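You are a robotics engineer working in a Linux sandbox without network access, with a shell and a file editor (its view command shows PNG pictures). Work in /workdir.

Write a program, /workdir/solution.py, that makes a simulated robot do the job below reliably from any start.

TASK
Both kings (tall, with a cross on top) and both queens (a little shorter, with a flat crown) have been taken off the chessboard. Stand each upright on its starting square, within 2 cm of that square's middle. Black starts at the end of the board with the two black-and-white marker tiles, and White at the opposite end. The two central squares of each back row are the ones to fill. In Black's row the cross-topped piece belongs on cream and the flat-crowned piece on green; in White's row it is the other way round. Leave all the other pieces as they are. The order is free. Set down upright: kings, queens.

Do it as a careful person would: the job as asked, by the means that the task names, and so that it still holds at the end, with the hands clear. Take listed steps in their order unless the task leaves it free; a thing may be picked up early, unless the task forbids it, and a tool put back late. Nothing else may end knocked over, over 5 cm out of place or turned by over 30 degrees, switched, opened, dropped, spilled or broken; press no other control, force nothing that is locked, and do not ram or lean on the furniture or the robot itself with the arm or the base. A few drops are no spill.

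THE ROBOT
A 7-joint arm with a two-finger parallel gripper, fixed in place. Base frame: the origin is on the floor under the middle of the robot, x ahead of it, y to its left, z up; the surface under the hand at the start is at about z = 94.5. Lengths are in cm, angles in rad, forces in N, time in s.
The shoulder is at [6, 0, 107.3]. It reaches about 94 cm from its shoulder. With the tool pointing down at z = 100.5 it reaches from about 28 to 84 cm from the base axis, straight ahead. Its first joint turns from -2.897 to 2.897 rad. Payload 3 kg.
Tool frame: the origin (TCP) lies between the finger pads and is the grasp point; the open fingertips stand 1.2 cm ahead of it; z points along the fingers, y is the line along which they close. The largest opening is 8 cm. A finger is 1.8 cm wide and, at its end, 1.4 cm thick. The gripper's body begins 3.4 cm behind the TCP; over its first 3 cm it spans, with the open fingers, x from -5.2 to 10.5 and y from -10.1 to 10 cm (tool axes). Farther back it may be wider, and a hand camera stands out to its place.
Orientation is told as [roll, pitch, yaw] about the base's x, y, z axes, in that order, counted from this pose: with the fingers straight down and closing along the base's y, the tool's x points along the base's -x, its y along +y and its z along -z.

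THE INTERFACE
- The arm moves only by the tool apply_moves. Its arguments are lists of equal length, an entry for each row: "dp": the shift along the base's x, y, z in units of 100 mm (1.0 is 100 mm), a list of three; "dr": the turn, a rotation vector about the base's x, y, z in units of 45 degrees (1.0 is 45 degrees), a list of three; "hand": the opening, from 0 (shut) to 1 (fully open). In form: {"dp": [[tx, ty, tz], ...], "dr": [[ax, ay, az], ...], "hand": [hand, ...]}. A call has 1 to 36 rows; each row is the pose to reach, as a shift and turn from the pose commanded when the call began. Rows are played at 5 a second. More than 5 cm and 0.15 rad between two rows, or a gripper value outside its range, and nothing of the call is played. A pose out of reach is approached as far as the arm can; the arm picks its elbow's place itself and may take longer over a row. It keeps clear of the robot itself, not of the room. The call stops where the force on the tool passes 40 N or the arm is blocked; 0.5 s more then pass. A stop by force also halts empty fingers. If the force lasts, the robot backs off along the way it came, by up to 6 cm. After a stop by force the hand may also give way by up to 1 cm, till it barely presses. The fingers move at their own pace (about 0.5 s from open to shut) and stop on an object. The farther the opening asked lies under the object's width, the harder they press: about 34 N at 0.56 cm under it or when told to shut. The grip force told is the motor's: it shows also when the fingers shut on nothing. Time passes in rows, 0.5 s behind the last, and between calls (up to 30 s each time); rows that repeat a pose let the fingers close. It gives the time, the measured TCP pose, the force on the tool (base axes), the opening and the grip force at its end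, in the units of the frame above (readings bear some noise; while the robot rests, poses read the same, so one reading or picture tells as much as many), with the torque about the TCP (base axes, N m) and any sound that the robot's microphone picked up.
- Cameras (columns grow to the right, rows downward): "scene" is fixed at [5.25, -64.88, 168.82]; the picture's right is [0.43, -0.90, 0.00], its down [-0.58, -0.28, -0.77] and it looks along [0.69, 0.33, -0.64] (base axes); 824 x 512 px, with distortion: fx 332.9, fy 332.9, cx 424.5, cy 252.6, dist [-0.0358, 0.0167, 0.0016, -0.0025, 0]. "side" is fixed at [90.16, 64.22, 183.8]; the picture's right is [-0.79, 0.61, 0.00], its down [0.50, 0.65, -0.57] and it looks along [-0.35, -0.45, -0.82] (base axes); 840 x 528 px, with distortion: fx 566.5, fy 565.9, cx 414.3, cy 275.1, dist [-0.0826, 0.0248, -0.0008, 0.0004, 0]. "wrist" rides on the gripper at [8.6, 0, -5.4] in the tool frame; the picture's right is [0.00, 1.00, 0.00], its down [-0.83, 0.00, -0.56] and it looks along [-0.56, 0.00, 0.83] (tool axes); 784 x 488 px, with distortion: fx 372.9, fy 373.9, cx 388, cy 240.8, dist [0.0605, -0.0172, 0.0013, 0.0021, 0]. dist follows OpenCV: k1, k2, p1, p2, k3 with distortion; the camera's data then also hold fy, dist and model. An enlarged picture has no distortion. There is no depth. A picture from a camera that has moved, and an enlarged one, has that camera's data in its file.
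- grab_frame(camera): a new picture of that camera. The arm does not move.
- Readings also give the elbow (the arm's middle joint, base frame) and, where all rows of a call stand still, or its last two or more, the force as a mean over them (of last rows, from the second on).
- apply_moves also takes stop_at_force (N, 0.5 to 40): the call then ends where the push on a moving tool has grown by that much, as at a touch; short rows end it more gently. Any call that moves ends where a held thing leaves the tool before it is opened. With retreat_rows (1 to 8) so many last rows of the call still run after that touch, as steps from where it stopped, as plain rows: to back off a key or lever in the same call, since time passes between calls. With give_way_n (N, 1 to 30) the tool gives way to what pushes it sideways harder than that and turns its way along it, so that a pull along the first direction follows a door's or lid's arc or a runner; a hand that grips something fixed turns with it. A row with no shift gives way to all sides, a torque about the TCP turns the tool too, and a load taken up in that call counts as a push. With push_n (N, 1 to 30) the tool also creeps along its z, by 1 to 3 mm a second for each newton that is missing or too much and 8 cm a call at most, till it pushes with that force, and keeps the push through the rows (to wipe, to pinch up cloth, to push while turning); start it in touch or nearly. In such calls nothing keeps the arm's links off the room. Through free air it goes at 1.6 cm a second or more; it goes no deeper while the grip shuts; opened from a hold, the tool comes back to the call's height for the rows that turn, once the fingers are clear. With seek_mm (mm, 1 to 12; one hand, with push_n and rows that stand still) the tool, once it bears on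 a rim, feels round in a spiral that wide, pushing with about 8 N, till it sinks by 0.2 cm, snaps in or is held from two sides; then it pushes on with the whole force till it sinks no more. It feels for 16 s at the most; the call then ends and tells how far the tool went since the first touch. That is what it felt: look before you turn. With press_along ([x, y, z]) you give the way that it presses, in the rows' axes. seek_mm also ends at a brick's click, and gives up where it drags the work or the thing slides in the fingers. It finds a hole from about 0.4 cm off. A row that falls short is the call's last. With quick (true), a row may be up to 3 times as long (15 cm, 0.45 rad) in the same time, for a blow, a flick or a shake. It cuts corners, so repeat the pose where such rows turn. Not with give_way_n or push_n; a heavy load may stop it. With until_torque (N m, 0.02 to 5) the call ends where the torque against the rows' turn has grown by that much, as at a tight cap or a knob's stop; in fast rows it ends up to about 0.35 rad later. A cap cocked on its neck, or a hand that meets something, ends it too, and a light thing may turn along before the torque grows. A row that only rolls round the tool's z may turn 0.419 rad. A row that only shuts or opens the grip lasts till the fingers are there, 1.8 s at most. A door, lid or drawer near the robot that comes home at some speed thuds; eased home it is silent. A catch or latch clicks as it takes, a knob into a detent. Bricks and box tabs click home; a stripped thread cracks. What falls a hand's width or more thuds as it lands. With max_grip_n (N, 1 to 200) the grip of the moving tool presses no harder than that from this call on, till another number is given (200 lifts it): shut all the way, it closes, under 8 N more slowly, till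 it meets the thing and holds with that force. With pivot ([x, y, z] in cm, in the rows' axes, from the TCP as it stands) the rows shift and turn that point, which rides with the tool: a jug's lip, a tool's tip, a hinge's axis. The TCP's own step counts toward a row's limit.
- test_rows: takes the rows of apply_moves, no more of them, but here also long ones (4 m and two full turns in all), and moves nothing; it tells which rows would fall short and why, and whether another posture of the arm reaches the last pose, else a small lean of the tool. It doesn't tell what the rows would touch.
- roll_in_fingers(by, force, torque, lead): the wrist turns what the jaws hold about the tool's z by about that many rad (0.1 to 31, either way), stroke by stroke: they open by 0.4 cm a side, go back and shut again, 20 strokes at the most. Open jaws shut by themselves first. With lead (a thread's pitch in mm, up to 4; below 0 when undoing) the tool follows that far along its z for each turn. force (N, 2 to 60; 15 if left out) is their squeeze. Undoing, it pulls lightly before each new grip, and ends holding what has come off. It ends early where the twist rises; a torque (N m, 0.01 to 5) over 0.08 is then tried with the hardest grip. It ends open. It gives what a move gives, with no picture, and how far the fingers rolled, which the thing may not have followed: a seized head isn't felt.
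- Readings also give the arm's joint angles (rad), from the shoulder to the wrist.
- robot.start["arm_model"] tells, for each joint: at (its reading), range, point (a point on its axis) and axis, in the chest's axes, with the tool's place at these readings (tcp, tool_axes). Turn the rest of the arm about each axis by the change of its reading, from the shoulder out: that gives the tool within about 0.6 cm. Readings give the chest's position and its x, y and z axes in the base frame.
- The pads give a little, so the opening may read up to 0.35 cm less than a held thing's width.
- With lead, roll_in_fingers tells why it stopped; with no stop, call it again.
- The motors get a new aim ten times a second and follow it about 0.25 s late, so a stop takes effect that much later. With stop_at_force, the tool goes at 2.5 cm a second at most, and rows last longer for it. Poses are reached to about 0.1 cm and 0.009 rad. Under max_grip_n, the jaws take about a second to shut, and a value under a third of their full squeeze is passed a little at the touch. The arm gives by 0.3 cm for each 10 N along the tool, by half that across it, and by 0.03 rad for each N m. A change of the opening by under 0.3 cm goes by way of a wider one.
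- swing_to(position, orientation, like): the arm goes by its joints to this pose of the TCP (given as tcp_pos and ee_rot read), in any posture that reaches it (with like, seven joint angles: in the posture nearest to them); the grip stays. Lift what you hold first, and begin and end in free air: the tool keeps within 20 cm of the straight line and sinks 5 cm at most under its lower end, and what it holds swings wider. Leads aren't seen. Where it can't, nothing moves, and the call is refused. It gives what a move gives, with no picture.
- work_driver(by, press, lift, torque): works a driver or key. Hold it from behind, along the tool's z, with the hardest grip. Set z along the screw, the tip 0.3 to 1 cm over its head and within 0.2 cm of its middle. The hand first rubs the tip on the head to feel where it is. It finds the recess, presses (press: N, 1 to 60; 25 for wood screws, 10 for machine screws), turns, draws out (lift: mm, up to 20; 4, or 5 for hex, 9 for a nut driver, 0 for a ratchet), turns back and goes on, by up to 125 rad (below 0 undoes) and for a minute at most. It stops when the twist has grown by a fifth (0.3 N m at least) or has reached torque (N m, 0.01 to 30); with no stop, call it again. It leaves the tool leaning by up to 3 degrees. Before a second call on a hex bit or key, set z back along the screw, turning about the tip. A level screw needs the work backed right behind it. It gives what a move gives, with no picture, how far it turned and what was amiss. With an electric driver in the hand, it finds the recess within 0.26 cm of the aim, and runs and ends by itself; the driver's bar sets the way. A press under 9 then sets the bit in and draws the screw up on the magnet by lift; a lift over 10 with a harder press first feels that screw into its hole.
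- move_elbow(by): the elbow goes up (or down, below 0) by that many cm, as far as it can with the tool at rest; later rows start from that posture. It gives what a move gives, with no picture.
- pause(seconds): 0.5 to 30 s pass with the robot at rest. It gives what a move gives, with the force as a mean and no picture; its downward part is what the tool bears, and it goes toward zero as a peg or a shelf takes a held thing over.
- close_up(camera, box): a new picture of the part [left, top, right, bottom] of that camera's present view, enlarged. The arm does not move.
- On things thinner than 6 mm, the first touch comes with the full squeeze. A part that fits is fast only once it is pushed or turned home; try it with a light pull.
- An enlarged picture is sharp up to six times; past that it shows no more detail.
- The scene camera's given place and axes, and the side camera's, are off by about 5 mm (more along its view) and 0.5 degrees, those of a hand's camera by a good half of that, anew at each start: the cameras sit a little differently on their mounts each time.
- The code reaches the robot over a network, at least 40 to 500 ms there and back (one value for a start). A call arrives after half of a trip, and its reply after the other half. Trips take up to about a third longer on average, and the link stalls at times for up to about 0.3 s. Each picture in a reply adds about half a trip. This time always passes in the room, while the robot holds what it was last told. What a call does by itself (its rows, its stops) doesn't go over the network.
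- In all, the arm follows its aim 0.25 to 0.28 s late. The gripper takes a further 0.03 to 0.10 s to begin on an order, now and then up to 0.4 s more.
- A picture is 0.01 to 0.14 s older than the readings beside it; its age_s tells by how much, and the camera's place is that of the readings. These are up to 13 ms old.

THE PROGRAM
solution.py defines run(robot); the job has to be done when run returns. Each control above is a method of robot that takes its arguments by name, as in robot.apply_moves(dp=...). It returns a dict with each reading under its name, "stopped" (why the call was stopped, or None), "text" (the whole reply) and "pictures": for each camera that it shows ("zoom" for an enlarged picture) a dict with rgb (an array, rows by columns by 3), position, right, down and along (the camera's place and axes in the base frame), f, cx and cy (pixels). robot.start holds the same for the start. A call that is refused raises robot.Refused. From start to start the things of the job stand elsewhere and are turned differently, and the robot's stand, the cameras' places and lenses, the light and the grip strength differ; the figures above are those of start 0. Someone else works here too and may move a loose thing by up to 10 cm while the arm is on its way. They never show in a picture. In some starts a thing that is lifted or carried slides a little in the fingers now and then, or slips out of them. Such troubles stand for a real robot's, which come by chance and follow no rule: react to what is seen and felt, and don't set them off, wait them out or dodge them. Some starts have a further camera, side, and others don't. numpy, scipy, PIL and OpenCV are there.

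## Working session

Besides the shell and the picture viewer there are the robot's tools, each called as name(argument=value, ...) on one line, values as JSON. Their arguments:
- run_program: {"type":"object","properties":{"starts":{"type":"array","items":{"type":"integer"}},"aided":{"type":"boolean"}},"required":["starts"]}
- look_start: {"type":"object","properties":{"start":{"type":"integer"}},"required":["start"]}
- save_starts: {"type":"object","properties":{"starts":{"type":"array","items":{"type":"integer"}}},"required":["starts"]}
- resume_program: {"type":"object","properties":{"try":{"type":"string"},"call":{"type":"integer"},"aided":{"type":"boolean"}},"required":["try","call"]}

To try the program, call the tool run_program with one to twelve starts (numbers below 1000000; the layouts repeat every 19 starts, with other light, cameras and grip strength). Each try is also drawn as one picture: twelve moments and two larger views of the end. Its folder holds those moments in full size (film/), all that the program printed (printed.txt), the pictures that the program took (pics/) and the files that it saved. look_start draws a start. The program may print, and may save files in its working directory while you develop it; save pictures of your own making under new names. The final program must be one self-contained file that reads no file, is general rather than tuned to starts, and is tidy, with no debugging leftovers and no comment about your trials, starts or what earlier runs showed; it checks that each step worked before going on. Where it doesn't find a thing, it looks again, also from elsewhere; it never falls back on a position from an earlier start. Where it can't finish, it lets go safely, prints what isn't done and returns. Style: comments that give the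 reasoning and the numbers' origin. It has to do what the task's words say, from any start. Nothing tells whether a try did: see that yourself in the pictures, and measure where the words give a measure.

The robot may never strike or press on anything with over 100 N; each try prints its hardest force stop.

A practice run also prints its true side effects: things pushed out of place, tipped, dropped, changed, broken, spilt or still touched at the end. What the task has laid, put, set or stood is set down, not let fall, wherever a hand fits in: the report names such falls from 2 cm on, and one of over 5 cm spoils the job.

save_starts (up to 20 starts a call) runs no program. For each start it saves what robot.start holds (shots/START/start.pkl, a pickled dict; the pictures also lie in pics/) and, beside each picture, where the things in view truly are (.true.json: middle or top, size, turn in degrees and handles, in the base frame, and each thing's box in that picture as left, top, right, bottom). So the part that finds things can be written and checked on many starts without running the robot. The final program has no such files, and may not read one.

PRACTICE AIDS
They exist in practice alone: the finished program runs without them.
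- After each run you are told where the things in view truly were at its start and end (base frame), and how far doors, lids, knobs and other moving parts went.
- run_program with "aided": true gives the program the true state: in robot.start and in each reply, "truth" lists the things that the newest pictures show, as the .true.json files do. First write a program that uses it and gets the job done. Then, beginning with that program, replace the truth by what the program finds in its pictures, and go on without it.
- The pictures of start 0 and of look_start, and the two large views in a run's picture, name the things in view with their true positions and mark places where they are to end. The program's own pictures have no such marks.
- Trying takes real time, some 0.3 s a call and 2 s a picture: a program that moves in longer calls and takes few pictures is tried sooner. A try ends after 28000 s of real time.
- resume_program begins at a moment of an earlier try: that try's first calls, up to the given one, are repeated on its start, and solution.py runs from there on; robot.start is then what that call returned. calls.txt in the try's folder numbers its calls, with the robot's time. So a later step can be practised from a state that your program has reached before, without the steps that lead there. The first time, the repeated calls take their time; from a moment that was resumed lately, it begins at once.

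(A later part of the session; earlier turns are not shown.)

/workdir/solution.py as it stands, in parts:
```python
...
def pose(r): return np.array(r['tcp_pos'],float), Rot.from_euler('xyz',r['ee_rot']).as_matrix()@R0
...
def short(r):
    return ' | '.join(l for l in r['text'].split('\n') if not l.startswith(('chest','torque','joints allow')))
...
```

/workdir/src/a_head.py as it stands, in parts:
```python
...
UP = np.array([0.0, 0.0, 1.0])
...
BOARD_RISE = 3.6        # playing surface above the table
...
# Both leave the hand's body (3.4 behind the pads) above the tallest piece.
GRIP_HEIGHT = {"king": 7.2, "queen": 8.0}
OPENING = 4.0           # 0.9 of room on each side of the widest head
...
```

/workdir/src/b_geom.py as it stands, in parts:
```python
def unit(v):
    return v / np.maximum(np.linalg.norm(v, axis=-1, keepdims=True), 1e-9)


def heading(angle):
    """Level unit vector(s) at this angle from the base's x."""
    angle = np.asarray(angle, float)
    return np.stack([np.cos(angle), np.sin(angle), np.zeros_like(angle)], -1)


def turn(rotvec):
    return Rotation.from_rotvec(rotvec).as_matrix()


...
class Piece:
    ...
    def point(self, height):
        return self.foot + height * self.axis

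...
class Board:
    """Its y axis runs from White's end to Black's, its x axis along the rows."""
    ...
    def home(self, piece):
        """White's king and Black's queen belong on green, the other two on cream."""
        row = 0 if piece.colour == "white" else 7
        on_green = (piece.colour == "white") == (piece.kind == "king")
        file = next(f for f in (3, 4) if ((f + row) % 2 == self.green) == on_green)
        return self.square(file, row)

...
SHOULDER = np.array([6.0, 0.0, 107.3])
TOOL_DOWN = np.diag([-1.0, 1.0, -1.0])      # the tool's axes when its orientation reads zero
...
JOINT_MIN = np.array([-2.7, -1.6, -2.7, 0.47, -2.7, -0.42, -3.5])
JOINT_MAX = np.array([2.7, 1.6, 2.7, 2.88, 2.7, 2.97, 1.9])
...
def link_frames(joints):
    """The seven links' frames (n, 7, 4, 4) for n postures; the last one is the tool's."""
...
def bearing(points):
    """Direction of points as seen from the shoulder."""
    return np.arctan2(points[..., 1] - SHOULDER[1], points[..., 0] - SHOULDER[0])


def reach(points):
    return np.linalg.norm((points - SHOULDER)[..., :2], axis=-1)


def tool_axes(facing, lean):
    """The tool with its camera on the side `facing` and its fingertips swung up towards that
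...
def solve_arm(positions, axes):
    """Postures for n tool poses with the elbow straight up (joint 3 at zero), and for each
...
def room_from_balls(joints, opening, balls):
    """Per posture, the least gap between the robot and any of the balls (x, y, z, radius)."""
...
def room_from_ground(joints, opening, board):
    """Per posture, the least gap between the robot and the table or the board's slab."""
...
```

```bash
cd /workdir; cat > src/d_plan.py <<'E'


# ---------------------------------------------------------------------------------------------
# Planning
# ---------------------------------------------------------------------------------------------
CARRY_RISE = BOARD_RISE + 11.0   # a carried foot above the table: 1.3 over a king on the board
ENOUGH_ROOM = 1.5                # more than this is no safer: the hand is placed to about 0.2


@dataclass
class Way:
    """One way for the hand to come to a piece: the path runs from the carrying height down to
    the grip, and is left the same way."""
    height: float
    lean: float
    axes: np.ndarray
    path: np.ndarray
    room: float


class Ways:
    """All ways that the arm can reach for a piece that stands, or is to stand, at `foot`."""

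    def __init__(self, kind, foot, board):
        grid = [(h, lean, facing) for h in GRIP_HEIGHTS[kind]
                for lean in (-10, 0, 10, 20, 25, 30, 35, 40, 45, 50, 55, 60)
                for facing in (range(-180, 180, 15) if lean < 20 else range(-48, 49, 8))]
        height, lean, facing = np.array(grid, float).T
        lean, facing = np.radians(lean), np.radians(facing)
        outward = heading(bearing(foot) + facing)
        axes = tool_axes(bearing(foot) + facing, lean)
        # Between the pieces on the board the way is straight up.  On the table a leaning hand
        # also draws back as it rises, since the arm reaches less far up there.
        on_board = foot[2] > board.table_z + 1
        back = outward * np.sin(lean)[:, None] * (0 if on_board else 8)
        grip = foot + height[:, None] * UP
        top = board.table_z + CARRY_RISE - foot[2]
        path = np.stack([grip + top * UP - back, grip + 5.5 * UP - 0.4 * back,
                         grip + 1.5 * UP, grip], 1)
        joints, found = solve_arm(path, np.repeat(axes, 4, 0))
        keep = found.reshape(-1, 4).all(1)
        self.height, self.lean, self.axes, self.path = (a[keep] for a in (height, lean, axes, path))
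        self.joints = joints.reshape(-1, 4, 7)[keep].reshape(-1, 7)
        self.fixed_room = np.minimum(self._least(room_from_ground(self.joints, OPENING, board)),
                                     self._least(room_from_balls(self.joints, OPENING, board.balls())))
        # What speaks against a way, in cm of room: a leaning hand, a high grip, a stretched
        # elbow, and a wrist turned far from the middle of its range.
        joints = self.joints.reshape(-1, 4, 7)
        self.cost = (0.6 * np.abs(self.lean) + 0.5 * (self.height - min(GRIP_HEIGHTS[kind]))
                     + 1.0 * np.maximum(0.8 - joints[:, :, 3].min(1), 0)
                     + 0.04 * np.abs(joints[:, 3, 6] + 0.8))
        self.known = {}

    @staticmethod
    def _least(room):
        return room.reshape(-1, 4).min(1)

    def room(self, others):
        """Each way's least gap from everything, with the given kings and queens about."""
        room = self.fixed_room
        for other in others:
            key = (other.kind, *other.foot, *other.axis)
            if key not in self.known:
                balls = other.balls()
                gaps = self._least(room_from_balls(self.joints, OPENING, balls))
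                # The held piece (1.6 at its foot) travels the path as well.
                feet = self.path - self.height[:, None, None] * UP
                feet = np.concatenate([feet, (feet[:, 1:] + feet[:, :-1]) / 2], 1)
                passing = np.linalg.norm(feet[:, :, None] + 0.6 * UP - balls[:, :3], axis=-1)
                self.known[key] = np.minimum(gaps, (passing - balls[:, 3]).min((1, 2)) - 0.6)
            room = np.minimum(room, self.known[key])
        return room

    def best(self, others):
        """For each grip (height, lean), the worth of its best way and that way."""
        room = self.room(others)
        worth = np.minimum(room, ENOUGH_ROOM) + 0.03 * np.minimum(room, 5) - self.cost
        best = {}
        for i in np.argsort(-worth):
            grip = (self.height[i], self.lean[i])
            if grip not in best and room[i] > 0:
                best[grip] = worth[i], Way(*grip, self.axes[i], self.path[i], room[i])
        return best


def choose_transfer(source, target, others):
    """The best pair of ways with the same grip, so that the piece arrives upright, with its
    worth.  Where two separate grips are clearly better, the second way is None: the piece is
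    to be put down nearer the robot and taken anew."""
    takes, puts = source.best(others), target.best(others)
    if not takes or not puts:
        return -np.inf, None, None
    take_worth, take = max(takes.values(), key=lambda found: found[0])
    put_worth = max(worth for worth, _ in puts.values())
    plans = [(min(take_worth, put_worth) - 0.45, take, None)]
    plans += [(min(takes[g][0], puts[g][0]) + 0.01 * (takes[g][0] + puts[g][0]),
               takes[g][1], puts[g][1]) for g in takes if g in puts]
    return max(plans, key=lambda plan: plan[0])


def choose_next(pieces, todo, board):
    """The piece to begin with: the first of the order whose tightest step is the roomiest."""
    sources = {p: Ways(p.kind, p.foot, board) for p in todo}
    targets = {p: Ways(p.kind, board.home(p), board) for p in todo}
    at_home = {p: Piece(p.colour, p.kind, board.home(p)) for p in todo}
    worths = {}

    def worth(piece, done):
        if (piece, done) not in worths:
            others = [at_home[p] if p in done else p for p in pieces if p is not piece]
            takes, puts = sources[piece].best(others), targets[piece].best(others)
            worths[piece, done] = [max((w for w, _ in ways.values()), default=-9)
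                                   for ways in (takes, puts)]
        return worths[piece, done]

    def rank(order):
        steps = [w for i, p in enumerate(order) for w in worth(p, frozenset(order[:i]))]
        # Among orders that are as good, near pieces go first and so leave the arm's way.
        nearest_first = sum(i * reach(p.foot) for i, p in enumerate(order))
        return sum(-np.exp(-2 * w) for w in steps) + 1e-4 * nearest_first

    return max(itertools.permutations(todo), key=rank)[0]


# The hand camera's place in the tool's axes, and how far it looks aside from the fingers.
CAMERA_PLACE = np.array([8.6, 0.0, -5.4])
CAMERA_ASIDE = np.radians(34)


def camera_poses(target, side, rise, distance):
    """Tool poses that point the hand camera at the target from this side, this far above the
    level and from this far away."""
    side, rise, distance = (np.asarray(a, float) for a in np.broadcast_arrays(side, rise, distance))
    axes = tool_axes(side, rise + CAMERA_ASIDE - np.pi / 2)
    away = np.cos(rise)[..., None] * heading(side) + np.sin(rise)[..., None] * UP
    return target + distance[..., None] * away - axes @ CAMERA_PLACE, axes


def choose_look(target, side, rise, distance, board, pieces):
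    """The reachable tool pose that comes nearest to the wished view of the target, stays well
    above all things and has no loose piece in its line of sight."""
    grid = np.array(list(itertools.product(np.radians(np.arange(-180, 180, 20)),
                                           np.radians([-20, -10, 0, 10, 20]), (0, 6, 12))))
    positions, axes = camera_poses(target, side + grid[:, 0], rise + grid[:, 1], distance + grid[:, 2])
    joints, found = solve_arm(positions, axes)
    cost = np.abs(grid) @ [1.0, 2.0, 0.05] + np.maximum(0.8 - joints[:, 3], 0)
    high = room_from_ground(joints, 8.0, board) > 13.0
    sight = unit(positions + axes @ CAMERA_PLACE - target)
    for piece in pieces:
        if np.linalg.norm((piece.point(4) - target)[:2]) > 2.5:
            offsets = piece.balls()[:, :3] - target
            aside = np.linalg.norm(np.cross(sight[:, None], offsets), axis=-1).min(1)
            cost += 0.5 * np.maximum(4.0 - aside, 0)
    cost[~(found & high)] = np.inf
    best = np.argmin(cost)
    return (positions[best], axes[best]) if np.isfinite(cost[best]) else None
E
cat > src/e_arm.py <<'E'


# ---------------------------------------------------------------------------------------------
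# Moving
# ---------------------------------------------------------------------------------------------
class Setback(Exception):
    """A step didn't go as planned; the job looks again and plans anew."""


class Arm:
    """The robot's controls in terms of tool poses, with the newest readings."""

    def __init__(self, robot):
        self.robot = robot
        self.opening = robot.start["gripper_width"]
        self._read(robot.start)
        self.aim = self.position, self.axes

    def _read(self, reply):
        self.position = np.array(reply["tcp_pos"], float)
        self.axes = Rotation.from_euler("xyz", reply["ee_rot"]).as_matrix() @ TOOL_DOWN
        self.joints = np.array(reply["joint angles"], float)
        self.width = reply["gripper_width"]

    def _arrived(self, reply, position, axes):
        """Rows count from the commanded pose.  That is the one asked for, unless the call was
        cut short."""
        self._read(reply)
        missed = (reply["stopped"] or "out of reach" in reply["text"]
                  or np.linalg.norm(self.position - position) > 0.8)
        self.aim = (self.position, self.axes) if missed else (position, axes)
        return reply["stopped"]

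    def play(self, positions, axes, **options):
        """Plays the poses as rows, 36 to a call.  Returns why it was stopped, or None."""
        for first in range(0, len(positions), 36):
            rows = slice(first, first + 36)
            shifts = (positions[rows] - self.aim[0]) / 10
            turns = Rotation.from_matrix(axes[rows] @ self.aim[1].T).as_rotvec() / (np.pi / 4)
            reply = self.robot.apply_moves(dp=shifts.tolist(), dr=turns.tolist(),
                                           hand=[self.opening / 8] * len(shifts), **options)
            stopped = self._arrived(reply, positions[rows][-1], axes[rows][-1])
            if stopped:
                return stopped
            if np.linalg.norm(self.position - positions[rows][-1]) > 1.5:
                return "it fell short"
        return None

    def move(self, points, axes=None, step=2.5, **options):
        """Goes straight from point to point, `step` cm a row at most, and turns on the way."""
        corners = np.vstack([self.aim[0], points])
        axes = self.aim[1] if axes is None else axes
        twist = Rotation.from_matrix(axes @ self.aim[1].T).as_rotvec()
        legs = [np.linspace(a, b, int(np.linalg.norm(b - a) / step) + 2)[1:]
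                for a, b in zip(corners, corners[1:])]
        line = np.vstack([corners[:1], *legs])
        count = max(len(line) - 1, int(np.linalg.norm(twist) / 0.1) + 1)
        share = np.arange(1, count + 1) / count
        positions = np.stack([np.interp(share, np.linspace(0, 1, len(line)), c) for c in line.T], 1)
        return self.play(positions, turn(share[:, None] * twist) @ self.aim[1], **options)

    def must_move(self, points, axes=None, step=2.5, **options):
        stopped = self.move(points, axes, step, **options)
        if stopped:
            raise Setback(f"a move ended early ({stopped})")

    def settle(self, position):
        """Takes out the 0.1 to 0.4 cm that the arm is left off by after a longer move."""
        for _ in range(2):
            error = position - self.position
            if np.linalg.norm(error) > 0.12:
                self.must_move([self.aim[0] + error])
                self.aim = position, self.aim[1]

    def set_fingers(self, opening):
        """Three rows and the rest behind them outlast the fingers' lag and travel."""
        self.opening = opening
        self.play(np.tile(self.aim[0], (3, 1)), np.tile(self.aim[1], (3, 1, 1)))

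    def arc(self, position, axes):
        """Carries a piece round the shoulder.  Bearing, reach, height, lean and wrist roll all
        change evenly, so the way stays in reach and the piece as upright as at both ends."""
        ends = []
        for p, a in (self.aim, (position, axes)):
            facing = np.arctan2(a[1, 1], a[0, 1]) + np.pi / 2
            low = np.pi - (JOINT_MIN[6] + JOINT_MAX[6]) / 2 - np.pi
            roll = (facing - bearing(p) - low) % (2 * np.pi) + low
            ends.append([bearing(p), reach(p), p[2], roll, np.arctan2(a[2, 0], -a[2, 2])])
        start, change = np.array(ends[0]), np.subtract(ends[1], ends[0])
        length = np.linalg.norm([change[0] * max(start[1], ends[1][1]), change[1], change[2]])
        angle = np.hypot(change[0] + change[3], change[4])
        # The pace swells and ebbs; at its peak it is 3.9 cm or 0.13 rad a row.
        count = int(max(length / 2.5, angle / 0.08)) + 2
        share = (1 - np.cos(np.pi * np.arange(1, count + 1) / count)) / 2
        way = start + share[:, None] * change
        positions = SHOULDER * [1, 1, 0] + way[:, 1:2] * heading(way[:, 0]) + way[:, 2:3] * UP
        stopped = self.play(positions, tool_axes(way[:, 0] + way[:, 3], way[:, 4]))
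        if stopped:
            raise Setback(f"carrying ended early ({stopped})")

    def swing(self, goal):
        """Goes by the joints to a posture.  Long swings are refused, so the big joints go
        0.5 rad at a time."""
        start = self.joints
        count = int(np.abs(goal - start)[:4].max() / 0.5) + 1
        for joints in np.linspace(start, goal, count + 1)[1:]:
            tool = link_frames(joints)[0, 6]
            position, axes = tool[:3, 3], tool[:3, :3]
            angles = Rotation.from_matrix(axes @ TOOL_DOWN).as_euler("xyz")
            try:
                reply = self.robot.swing_to(position=position.tolist(), orientation=angles.tolist(),
                                            like=joints.tolist())
            except self.robot.Refused as refusal:
                raise Setback(f"a swing was refused ({refusal})")
            stopped = self._arrived(reply, position, axes)
            if stopped:
                raise Setback(f"a swing ended early ({stopped})")
E
python3 - <<'E'
s=open('/workdir/src/a_head.py').read()
s=s.replace('GRIP_HEIGHT = {"king": 7.2, "queen": 8.0}','GRIP_HEIGHTS = {"king": (7.2, 7.9), "queen": (7.95,)}')
open('/workdir/src/a_head.py','w').write(s)
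E
cat > src/aided.py <<'E'

import pickle, time
class Spy:
    def __init__(s,robot): s.r=robot; s.start=robot.start; s.Refused=robot.Refused; s.truth=robot.start.get('truth'); s.last=robot.start; s.n=0
    def __getattr__(s,name):
        def call(**kw):
            r=getattr(s.r,name)(**kw); s.n+=1
            if 'truth' in r: s.truth=r['truth']
            if 'tcp_pos' in r:
                s.last=r
                extra=[l for l in r['text'].split('\n') if l.split(':')[0] not in('time','tcp_pos','ee_rot','wrist_force','torque','gripper_width','finger_force','joint angles','elbow','chest position','chest axes','mean force',"joints allow a turn about the tool's z of")]
                if extra: print('     !',s.n,name,r['time'],r['tcp_pos'],'w',r['gripper_width'],extra)
            return r
        return call
def run(real):
    robot=Spy(real); arm=Arm(robot); shots=[0]
    def shot(tag):
        r=robot.grab_frame(camera='wrist'); p=dict(r['pictures']['wrist']); 
        p['rgb']=cv2.imencode('.png',p['rgb'])[1]
        pickle.dump(dict(pic=p,truth=r['truth'],position=arm.position,axes=arm.axes,width=arm.width,joints=arm.joints),open(f's{shots[0]:03d}_{tag}.pkl','wb')); shots[0]+=1
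    def royal(): return [t for t in robot.truth if t['name'] in('chess king','chess queen')]
    def go(p,a):
        q,ok=solve_arm(p,a); assert ok[0],p
        arm.swing(q[0])
    def show(tag):
        t=min(royal(),key=lambda t:np.linalg.norm(np.array(t['centre'])-arm.position))
        print('  ',tag,robot.n,robot.last['time'],np.round(arm.position,2),'err',np.round(arm.position-arm.aim[0],2),'q3',arm.joints[2],'w',arm.width,t['name'][6:],t['centre'],'tilt',t['tilt'],'rel',np.round((t['centre']-arm.position)@arm.axes,1))
    arm.must_move([[*arm.position[:2],130]],step=4)
    order=[-54,-18,18,54] if bearing(arm.position)<0 else [54,18,-18,-54]
    for ring,(r,z,lean,azs) in enumerate(((36,134,0,order),(64,130,-5,order[::-1]))):
        for az in np.radians(azs):
            go(SHOULDER*[1,1,0]+r*heading(az)+z*UP,tool_axes(az+np.pi,np.radians(lean))); shot('survey')
    sq={t['name'][7:]:np.array(t['top']) for t in robot.truth if t['name'].startswith('square')}
    mid=np.mean(list(sq.values()),0);d=sq['d8']+sq['e8']-sq['d1']-sq['e1']
    board=Board(mid,np.arctan2(d[1],d[0])-np.pi/2)
    occ={(0,0),(1,0),(2,0),(5,0),(7,0),(0,1),(1,1),(2,1),(5,1),(6,1),(7,1),(5,2),(3,3),(4,3),(2,4),(3,4),(4,5),(0,6),(1,6),(5,6),(6,6),(7,6),(0,7),(1,7),(2,7),(5,7),(6,7),(7,7)}
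    board.empty=frozenset(set(itertools.product(range(8),repeat=2))-occ)
    for side,rise,dist in ((180,62,36),(90,75,34),(0,95,34)):
        go(*choose_look(board.middle,bearing(board.middle)+np.radians(side),np.radians(rise),dist,board,[])); shot('board')
    names=[('black','king'),('black','queen'),('white','king'),('white','queen')]
    pieces=[Piece(c,k,np.array([*t['centre'][:2],94.5])) for (c,k),t in zip(names,royal())]
    def update():
        moved=False
        for p,t in zip(pieces,royal()):
            f=np.array([*t['centre'][:2],t['foot_top_z'][0]])
            if np.linalg.norm(f-p.foot)>0.6 and p is not held: print('   MOVED',p.name,p.foot,t); moved=True
            if p is not held: p.foot=f; p.axis=UP if t['tilt']<20 else heading(0)
        return moved
    todo=list(pieces); held=None
    for attempt in range(12):
        if not todo: break
        update(); t0=time.time()
        todo=[p for p in pieces if np.linalg.norm(p.foot-board.home(p))>1 and p.standing]
        if not todo: break
        p=choose_next(pieces,todo,board); others=[o for o in pieces if o is not p]
        try:
            go(*choose_look(p.point(4.5),bearing(p.foot)+np.pi,np.radians(46),27,board,pieces)); shot('look')
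            if update(): continue
            target=board.home(p)
            worth,take,put=choose_transfer(Ways(p.kind,p.foot,board),Ways(p.kind,target,board),others)
            if put is None:
                for r in (66,60,54):
                  for da in (0,-.1,-.2,.1):
                    target=SHOULDER*[1,1,0]+r*heading(bearing(p.foot)+da)+94.5*UP
                    if board.distance(target)>7 and all(np.linalg.norm(target-o.foot)>9 for o in others):
                        put=Ways(p.kind,target,board).best(others).get((take.height,take.lean),(0,None))[1]
                    if put: break
                  if put: break
            print(p.name,np.round(p.foot,1),'->',np.round(target,1),'h',take.height,'lean',round(np.degrees(take.lean)),'room',round(take.room,1),round(put.room,1),'plan s',round(time.time()-t0,1))
            go(take.path[0],take.axes); arm.opening=OPENING
            arm.must_move(take.path[1:2],take.axes); shot('near'); show('near')
            if update(): arm.must_move(take.path[:1]); continue
            arm.must_move(take.path[2:],step=1); arm.settle(take.path[3]); arm.set_fingers(0); held=p; show('grip')
            arm.must_move(take.path[2:0:-1],step=1.5); shot('held'); show('held')
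            arm.must_move(take.path[:1]); show('high')
            arm.arc(put.path[0],put.axes); shot('hover'); show('hover')
            arm.settle(put.path[0])
            arm.must_move(put.path[1:3],step=1.5,stop_at_force=4); shot('low'); show('low')
            st=arm.move([put.path[3]-1*UP],step=0.2,stop_at_force=3); show('touch')
            arm.set_fingers(OPENING); held=None
            arm.must_move(put.path[2::-1],step=1.5); shot('placed'); show('left'); update()
        except Setback as e:
            print('SETBACK',e); show('setback'); shot('setback'); held=None
            arm.set_fingers(OPENING); arm.move([[*(arm.position[:2]-5*heading(bearing(arm.position))[:2]),119]]); shot('setback2'); update()
    for side,rise,dist in ((180,62,36),):
        go(*choose_look(board.middle,bearing(board.middle)+np.radians(side),np.radians(rise),dist,board,[])); shot('final')
    print([(p.name,round(np.linalg.norm(p.foot-board.home(p)),2)) for p in pieces])
E
cat src/a_head.py src/b_geom.py src/d_plan.py src/e_arm.py src/aided.py > solution.py; python3 - <<'E'
exec(open('/workdir/solution.py').read())
for r,z,lean in((36,134,0),(64,130,-5)):
    print(solve_arm(SHOULDER*[1,1,0]+r*heading(0.)+z*UP,tool_axes(np.pi,np.radians(lean))))
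for f in np.radians([0,20,60,90,180,-90,-30]):
    a=tool_axes(f,0.);facing=np.arctan2(a[1,1],a[0,1])+np.pi/2
    print(np.degrees([f,facing]),solve_arm([60,0,110],a)[0][0,6].round(2))
E
```

```text
(array([[ 1.16182203e-16, -5.25151534e-01,  0.00000000e+00,
         1.89017252e+00,  1.08235596e-16,  1.77657167e+00,
         4.03796076e-16]]), array([ True]))
(array([[-3.06057884e-18,  2.91856273e-01,  0.00000000e+00,
         1.10793359e+00,  1.03973934e-16,  1.65453633e+00,
         3.99920683e-16]]), array([ True]))
[0. 0.] -3.14
[20. 20.] -3.49
[60. 60.] 1.9
[90. 90.] 1.57
[180. 180.] 0.0
[-90. -90.] -1.57
[-30. -30.] -2.62
```

run_program(starts=[2,13,7], aided=true)

```text
start 2: the program ran to its end; ended at 182 s after 113 calls; force stops 0; side effects: black king tipped; black king was dropped, not set down; chess king was let fall 17 cm into its place; picture: runs/008_start2/film.png
truly, at the start (base frame, cm): chess king middle [99.6, 3.6, 99.3], turned -89.0 degrees; square e8 top [49.3, 42.8, 98.1], turned 1.0 degrees; chess queen middle [92.5, 4.5, 98.8], turned -35.0 degrees; square d8 top [45.4, 42.7, 98.1], turned 1.0 degrees; chess king middle [59.0, -21.8, 99.3], turned -81.0 degrees; square e1 top [49.8, 15.3, 98.1], turned 1.0 degrees; chess queen middle [61.6, -16.1, 98.8], turned -173.0 degrees; square d1 top [45.9, 15.2, 98.1], turned 1.0 degrees; chess pawn middle [34.0, 19.1, 101.1], turned -74.0 degrees; chess rook middle [34.1, 15.0, 101.7], turned -118.0 degrees; chess knight middle [37.8, 15.2, 101.9], turned 150.0 degrees; chess pawn middle [38.1, 19.0, 101.1], turned -176.0 degrees; chess pawn middle [41.9, 19.1, 101.1], turned -2.0 degrees; chess bishop middle [42.1, 15.2, 102.0], turned -179.0 degrees; chess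 pawn middle [41.7, 31.0, 101.1], turned -27.0 degrees; chess pawn middle [45.8, 27.1, 101.1], turned -26.0 degrees
truly, at the end (base frame, cm): chess king middle [77.7, 1.1, 95.7], turned 68.0 degrees; square e8 top [49.3, 42.8, 98.1], turned 1.0 degrees; chess queen middle [45.3, 42.8, 102.4], turned -15.0 degrees; square d8 top [45.4, 42.7, 98.1], turned 1.0 degrees; chess king middle [49.8, 15.2, 102.9], turned -99.0 degrees; square e1 top [49.8, 15.3, 98.1], turned 1.0 degrees; chess queen middle [45.8, 15.2, 102.4], turned 149.0 degrees; square d1 top [45.9, 15.2, 98.1], turned 1.0 degrees; chess pawn middle [41.9, 19.1, 101.1], turned -2.0 degrees; chess knight middle [37.8, 15.2, 101.9], turned 150.0 degrees; chess pawn middle [38.1, 19.0, 101.1], turned -176.0 degrees; chess pawn middle [45.8, 27.1, 101.1], turned -26.0 degrees; chess bishop middle [42.1, 15.2, 102.0], turned -179.0 degrees; chess pawn middle [41.7, 31.0, 101.1], turned -27.0 degrees; chess pawn middle [34.0, 19.1, 101.1], turned -74.0 degrees; chess rook middle [34.1, 15.0, 101.7], turned -118.0 degrees
truly, parts that move: top drawer slides from 0 (shut) to 300 (open) mm: 0 at the start, 0 to 0 on the way, 0 at the end; middle drawer slides from 0 (shut) to 300 (open) mm: 0 at the start, 0 to 0 on the way, 0 at the end; clock lever turns from -4 (shut) to 4 (open) degrees: -3.5 at the start, -3.5 to -3.5 on the way, -3.5 at the end; clock start key slides from 0 (shut) to 2 (open) mm: -0 at the start, -0 to -0 on the way, -0 at the end; clock reset key slides from 0 (shut) to 2 (open) mm: -0 at the start, -0 to -0 on the way, -0 at the end
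 83 125.9 [ 91.18   4.43 107.97] err [0.03 0.   0.02] q3 0.033 w 2.1 queen [91.2, 4.5, 104.3] tilt 1 rel [-1.5 -0.1  3.3]
   high 84 127.6 [ 89.22   4.43 117.11] err [0.1  0.11 0.06] q3 0.047 w 2.1 queen [89.2, 4.5, 113.5] tilt 1 rel [-1.5 -0.1  3.3]
   hover 86 134.0 [ 45.4   42.69 117.05] err [ 0.01 -0.03  0.  ] q3 0.3 w 2.1 queen [45.4, 42.7, 113.4] tilt 1 rel [-1.5 -0.   3.3]
   low 88 138.6 [ 45.39  42.77 107.55] err [0.   0.05 0.  ] q3 0.312 w 2.1 queen [45.4, 42.8, 103.9] tilt 1 rel [-1.5 -0.   3.3]
     ! 89 apply_moves 141.3 [45.39, 42.78, 106.07] w 2.09 ["stopped in row 9: the force on the tool changed by as much as was asked; the commanded pose now lies on the row's line, as far along as the tool got"]
   touch 89 141.3 [ 45.39  42.78 106.07] err [0. 0. 0.] q3 0.314 w 2.09 queen [45.4, 42.8, 102.4] tilt 1 rel [-1.5 -0.   3.3]
   left 92 145.0 [ 45.42  42.59 117.09] err [ 0.03 -0.13  0.04] q3 0.297 w 4.06 queen [45.3, 42.8, 102.4] tilt 0 rel [-6.2 -0.2 13.3]
   MOVED black queen [92.5  4.5 94.5] {'name': 'chess queen', 'centre': [45.3, 42.8, 102.4], 'size': [3.2, 3.2, 8.6], 'yaw': -15.0, 'tilt': 0, 'foot_top_z': [98.1, 106.7]}
black king [99.6  3.6 94.5] -> [72.   2.5 94.5] h 7.2 lean 60 room 2.0 4.4 plan s 9.2
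   near 99 160.2 [ 96.84   3.42 107.24] err [ 0.01 -0.07  0.04] q3 0.058 w 4.06 king [99.6, 3.6, 99.3] tilt 0 rel [-5.5 -0.   6.4]
   grip 101 163.8 [ 99.6    3.64 101.72] err [0.   0.04 0.02] q3 0.075 w 1.68 king [99.6, 3.6, 99.4] tilt 0 rel [-2.   0.1  1.2]
   held 103 165.8 [ 96.82   3.51 107.28] err [-0.01  0.02  0.08] q3 0.019 w 1.68 king [96.8, 3.5, 105.0] tilt 1 rel [-2.   0.   1.1]
   high 104 167.6 [ 92.75   3.38 116.19] err [ 0.07  0.05 -0.11] q3 0.042 w 1.68 king [92.7, 3.4, 113.8] tilt 1 rel [-2.1 -0.   1.2]
     ! 105 apply_moves 173.3 [86.05, 1.41, 116.23] w 1.68 ['out of reach, approached as far as the arm can: row 24 (row 24: the arm is stretched; short by 0.1 cm and 0.052 rad)']
SETBACK carrying ended early (it fell short)
   setback 105 173.3 [ 86.05   1.41 116.23] err [0. 0. 0.] q3 -1.023 w 1.68 king [86.0, 1.4, 113.9] tilt 1 rel [-2.   0.   1.2]
     ! 107 apply_moves 174.9 [86.07, 1.42, 116.24] w 3.99 ['heard: thud']
   MOVED black king [99.6  3.6 94.5] {'name': 'chess king', 'centre': [77.7, 1.1, 95.7], 'size': [3.2, 3.2, 9.7], 'yaw': 68.0, 'tilt': 95, 'foot_top_z': [93.3, 98.1]}
[('black king', np.float64(50.66)), ('black queen', np.float64(0.12)), ('white king', np.float64(0.08)), ('white queen', np.float64(0.09))]

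start 13: the program crashed; ended at 0 s after 1 calls; force stops 0; side effects: none; picture: runs/008_start13/film.png
truly, at the start (base frame, cm): chess king middle [98.1, -5.5, 99.3], turned 155.0 degrees; square e8 top [75.5, 52.8, 98.1], turned 1.0 degrees; chess queen middle [54.4, -0.1, 98.8], turned 91.0 degrees; square d8 top [71.6, 52.7, 98.1], turned 1.0 degrees; chess king middle [74.6, 2.2, 99.3], turned 126.0 degrees; square e1 top [76.0, 25.3, 98.1], turned 1.0 degrees; chess queen middle [51.1, 6.4, 98.8], turned 0.0 degrees; square d1 top [72.1, 25.2, 98.1], turned 1.0 degrees; chess rook middle [60.3, 25.0, 101.7], turned -118.0 degrees; chess knight middle [64.0, 25.2, 101.9], turned 150.0 degrees; chess pawn middle [60.2, 29.1, 101.1], turned -74.0 degrees; chess bishop middle [68.3, 25.2, 102.0], turned -179.0 degrees; chess pawn middle [64.3, 29.0, 101.1], turned -176.0 degrees
truly, at the end (base frame, cm): chess king middle [98.1, -5.5, 99.3], turned 155.0 degrees; square e8 top [75.5, 52.8, 98.1], turned 1.0 degrees; chess queen middle [54.4, -0.1, 98.8], turned 91.0 degrees; square d8 top [71.6, 52.7, 98.1], turned 1.0 degrees; chess king middle [74.6, 2.2, 99.3], turned 126.0 degrees; square e1 top [76.0, 25.3, 98.1], turned 1.0 degrees; chess queen middle [51.1, 6.4, 98.8], turned 0.0 degrees; square d1 top [72.1, 25.2, 98.1], turned 1.0 degrees; chess rook middle [60.3, 25.0, 101.7], turned -118.0 degrees; chess knight middle [64.0, 25.2, 101.9], turned 150.0 degrees; chess pawn middle [60.2, 29.1, 101.1], turned -74.0 degrees; chess bishop middle [68.3, 25.2, 102.0], turned -179.0 degrees; chess pawn middle [64.3, 29.0, 101.1], turned -176.0 degrees
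Traceback (most recent call last):
  File "solution.py", line 572, in run
    arm.must_move([[*arm.position[:2],130]],step=4)
    ~~~~~~~~~~~~~^^^^^^^^^^^^^^^^^^^^^^^^^^^^^^^^^^
  File "solution.py", line 490, in must_move
    stopped = self.move(points, axes, step, **options)
  File "solution.py", line 487, in move
    return self.play(positions, turn(share[:, None] * twist) @ self.aim[1], **options)
           ~~~~~~~~~^^^^^^^^^^^^^^^^^^^^^^^^^^^^^^^^^^^^^^^^^^^^^^^^^^^^^^^^^^^^^^^^^^
  File "solution.py", line 467, in play
    reply = self.robot.apply_moves(dp=shifts.tolist(), dr=turns.tolist(),
  File "solution.py", line 551, in call
    r=getattr(s.r,name)(**kw); s.n+=1
Refused: 1.00375 is not a number from 0 to 1

start 7: the program ran to its end; ended at 208 s after 137 calls; force stops 0; side effects: white king tipped; picture: runs/008_start7/film.png
truly, at the start (base frame, cm): chess king middle [97.0, -2.3, 99.3], turned -60.0 degrees; square e8 top [54.5, 52.8, 98.1], turned 1.0 degrees; chess queen middle [74.0, 10.0, 98.8], turned 0.0 degrees; square d8 top [50.6, 52.7, 98.1], turned 1.0 degrees; chess king middle [41.4, 1.8, 99.3], turned -99.0 degrees; square e1 top [55.0, 25.3, 98.1], turned 1.0 degrees; chess queen middle [28.0, 12.3, 98.8], turned -106.0 degrees; square d1 top [51.1, 25.2, 98.1], turned 1.0 degrees; chess rook middle [39.3, 25.0, 101.7], turned -118.0 degrees; chess knight middle [43.0, 25.2, 101.9], turned 150.0 degrees; chess pawn middle [39.2, 29.1, 101.1], turned -74.0 degrees; chess pawn middle [43.3, 29.0, 101.1], turned -176.0 degrees; chess bishop middle [47.3, 25.2, 102.0], turned -179.0 degrees; chess pawn middle [47.1, 29.1, 101.1], turned -2.0 degrees; chess pawn middle [51.0, 37.1, 101.1], turned -26.0 degrees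; chess pawn middle [46.9, 41.0, 101.1], turned -27.0 degrees
truly, at the end (base frame, cm): chess king middle [54.6, 52.7, 102.9], turned -132.0 degrees; square e8 top [54.5, 52.8, 98.1], turned 1.0 degrees; chess queen middle [50.5, 52.6, 102.4], turned 117.0 degrees; square d8 top [50.6, 52.7, 98.1], turned 1.0 degrees; chess king middle [35.9, 5.7, 95.7], turned -130.0 degrees; square e1 top [55.0, 25.3, 98.1], turned 1.0 degrees; chess queen middle [51.1, 25.2, 102.4], turned 50.0 degrees; square d1 top [51.1, 25.2, 98.1], turned 1.0 degrees; chess knight middle [43.0, 25.2, 101.9], turned 150.0 degrees; chess pawn middle [47.1, 29.1, 101.1], turned -2.0 degrees; chess pawn middle [43.3, 29.0, 101.1], turned -176.0 degrees; chess bishop middle [47.3, 25.2, 102.0], turned -179.0 degrees; chess pawn middle [51.0, 37.1, 101.1], turned -26.0 degrees; chess pawn middle [46.9, 41.0, 101.1], turned -27.0 degrees; chess pawn middle [39.2, 29.1, 101.1], turned -74.0 degrees; chess rook middle [39.3, 25.0, 101.7], turned -118.0 degrees
truly, parts that move: top drawer slides from 0 (shut) to 300 (open) mm: 0 at the start, 0 to 0 on the way, 0 at the end; clock lever turns from -4 (shut) to 4 (open) degrees: -3.5 at the start, -3.5 to -3.5 on the way, -3.5 at the end; clock start key slides from 0 (shut) to 2 (open) mm: -0 at the start, -0 to -0 on the way, -0 at the end; clock reset key slides from 0 (shut) to 2 (open) mm: -0 at the start, -0 to -0 on the way, -0 at the end
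147 w 1.72 king [68.3, 2.6, 114.0] tilt 0 rel [-1.7  0.   1.6]
   low 108 162.8 [ 71.98  -1.71 103.12] err [ 0.   -0.04 -0.08] q3 -0.204 w 1.71 king [71.9, -1.7, 100.8] tilt 0 rel [-1.7  0.1  1.6]
     ! 109 apply_moves 165.6 [71.96, -1.68, 101.73] w 1.71 ["stopped in row 10: the force on the tool changed by as much as was asked; the commanded pose now lies on the row's line, as far along as the tool got"]
   touch 109 165.6 [ 71.96  -1.68 101.73] err [0. 0. 0.] q3 -0.208 w 1.71 king [71.9, -1.6, 99.4] tilt 0 rel [-1.7 -0.   1.6]
   left 112 170.7 [ 68.47   2.69 116.3 ] err [0.17 0.06 0.  ] q3 -0.126 w 3.99 king [71.9, -1.6, 99.3] tilt 0 rel [-8.2  0.1 15.9]
   MOVED black king [97.  -2.3 94.5] {'name': 'chess king', 'centre': [71.9, -1.6, 99.3], 'size': [3.2, 3.2, 9.7], 'yaw': -92.0, 'tilt': 0, 'foot_top_z': [94.5, 104.2]}
black king [71.9 -1.6 94.5] -> [54.5 52.8 98.1] h 7.2 lean 0 room 6.0 1.6 plan s 4.9
   near 118 179.6 [ 71.89  -1.49 107.14] err [-0.01  0.11 -0.06] q3 0.028 w 3.99 king [71.9, -1.6, 99.3] tilt 0 rel [ 0.1 -0.1  7.8]
   grip 122 184.5 [ 71.87  -1.73 101.72] err [-0.03 -0.13  0.02] q3 0.028 w 1.7 king [71.9, -1.6, 99.4] tilt 0 rel [-0.1  0.1  2.3]
   held 124 186.2 [ 71.93  -1.73 107.24] err [ 0.03 -0.13  0.04] q3 0.028 w 1.7 king [72.0, -1.6, 104.9] tilt 0 rel [-0.1  0.   2.3]
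   high 125 187.6 [ 72.09  -1.58 116.18] err [ 0.19  0.02 -0.12] q3 0.031 w 1.7 king [72.2, -1.5, 113.8] tilt 0 rel [-0.1 -0.   2.4]
   hover 127 193.4 [ 54.51  52.63 116.31] err [-0.   -0.16  0.01] q3 0.178 w 1.68 king [54.6, 52.6, 113.9] tilt 0 rel [-0.1 -0.   2.4]
   low 130 198.6 [ 54.4   52.83 106.82] err [-0.11  0.04  0.02] q3 0.176 w 1.68 king [54.5, 52.8, 104.5] tilt 0 rel [-0.1 -0.   2.3]
     ! 131 apply_moves 201.4 [54.46, 52.74, 105.28] w 1.67 ["stopped in row 11: the force on the tool changed by as much as was asked; the commanded pose now lies on the row's line, as far along as the tool got"]
   touch 131 201.4 [ 54.46  52.74 105.28] err [0. 0. 0.] q3 0.175 w 1.67 king [54.6, 52.7, 103.0] tilt 0 rel [-0.1 -0.   2.3]
   left 134 205.1 [ 54.63  52.91 116.54] err [0.12 0.12 0.24] q3 0.176 w 3.98 king [54.6, 52.7, 102.9] tilt 0 rel [ 0.1 -0.2 13.6]
   MOVED black king [71.9 -1.6 94.5] {'name': 'chess king', 'centre': [54.6, 52.7, 102.9], 'size': [3.2, 3.2, 9.7], 'yaw': -132.0, 'tilt': 0, 'foot_top_z': [98.1, 107.8]}
[('black king', np.float64(0.12)), ('black queen', np.float64(0.14)), ('white king', np.float64(27.8)), ('white queen', np.float64(0.02))]
```

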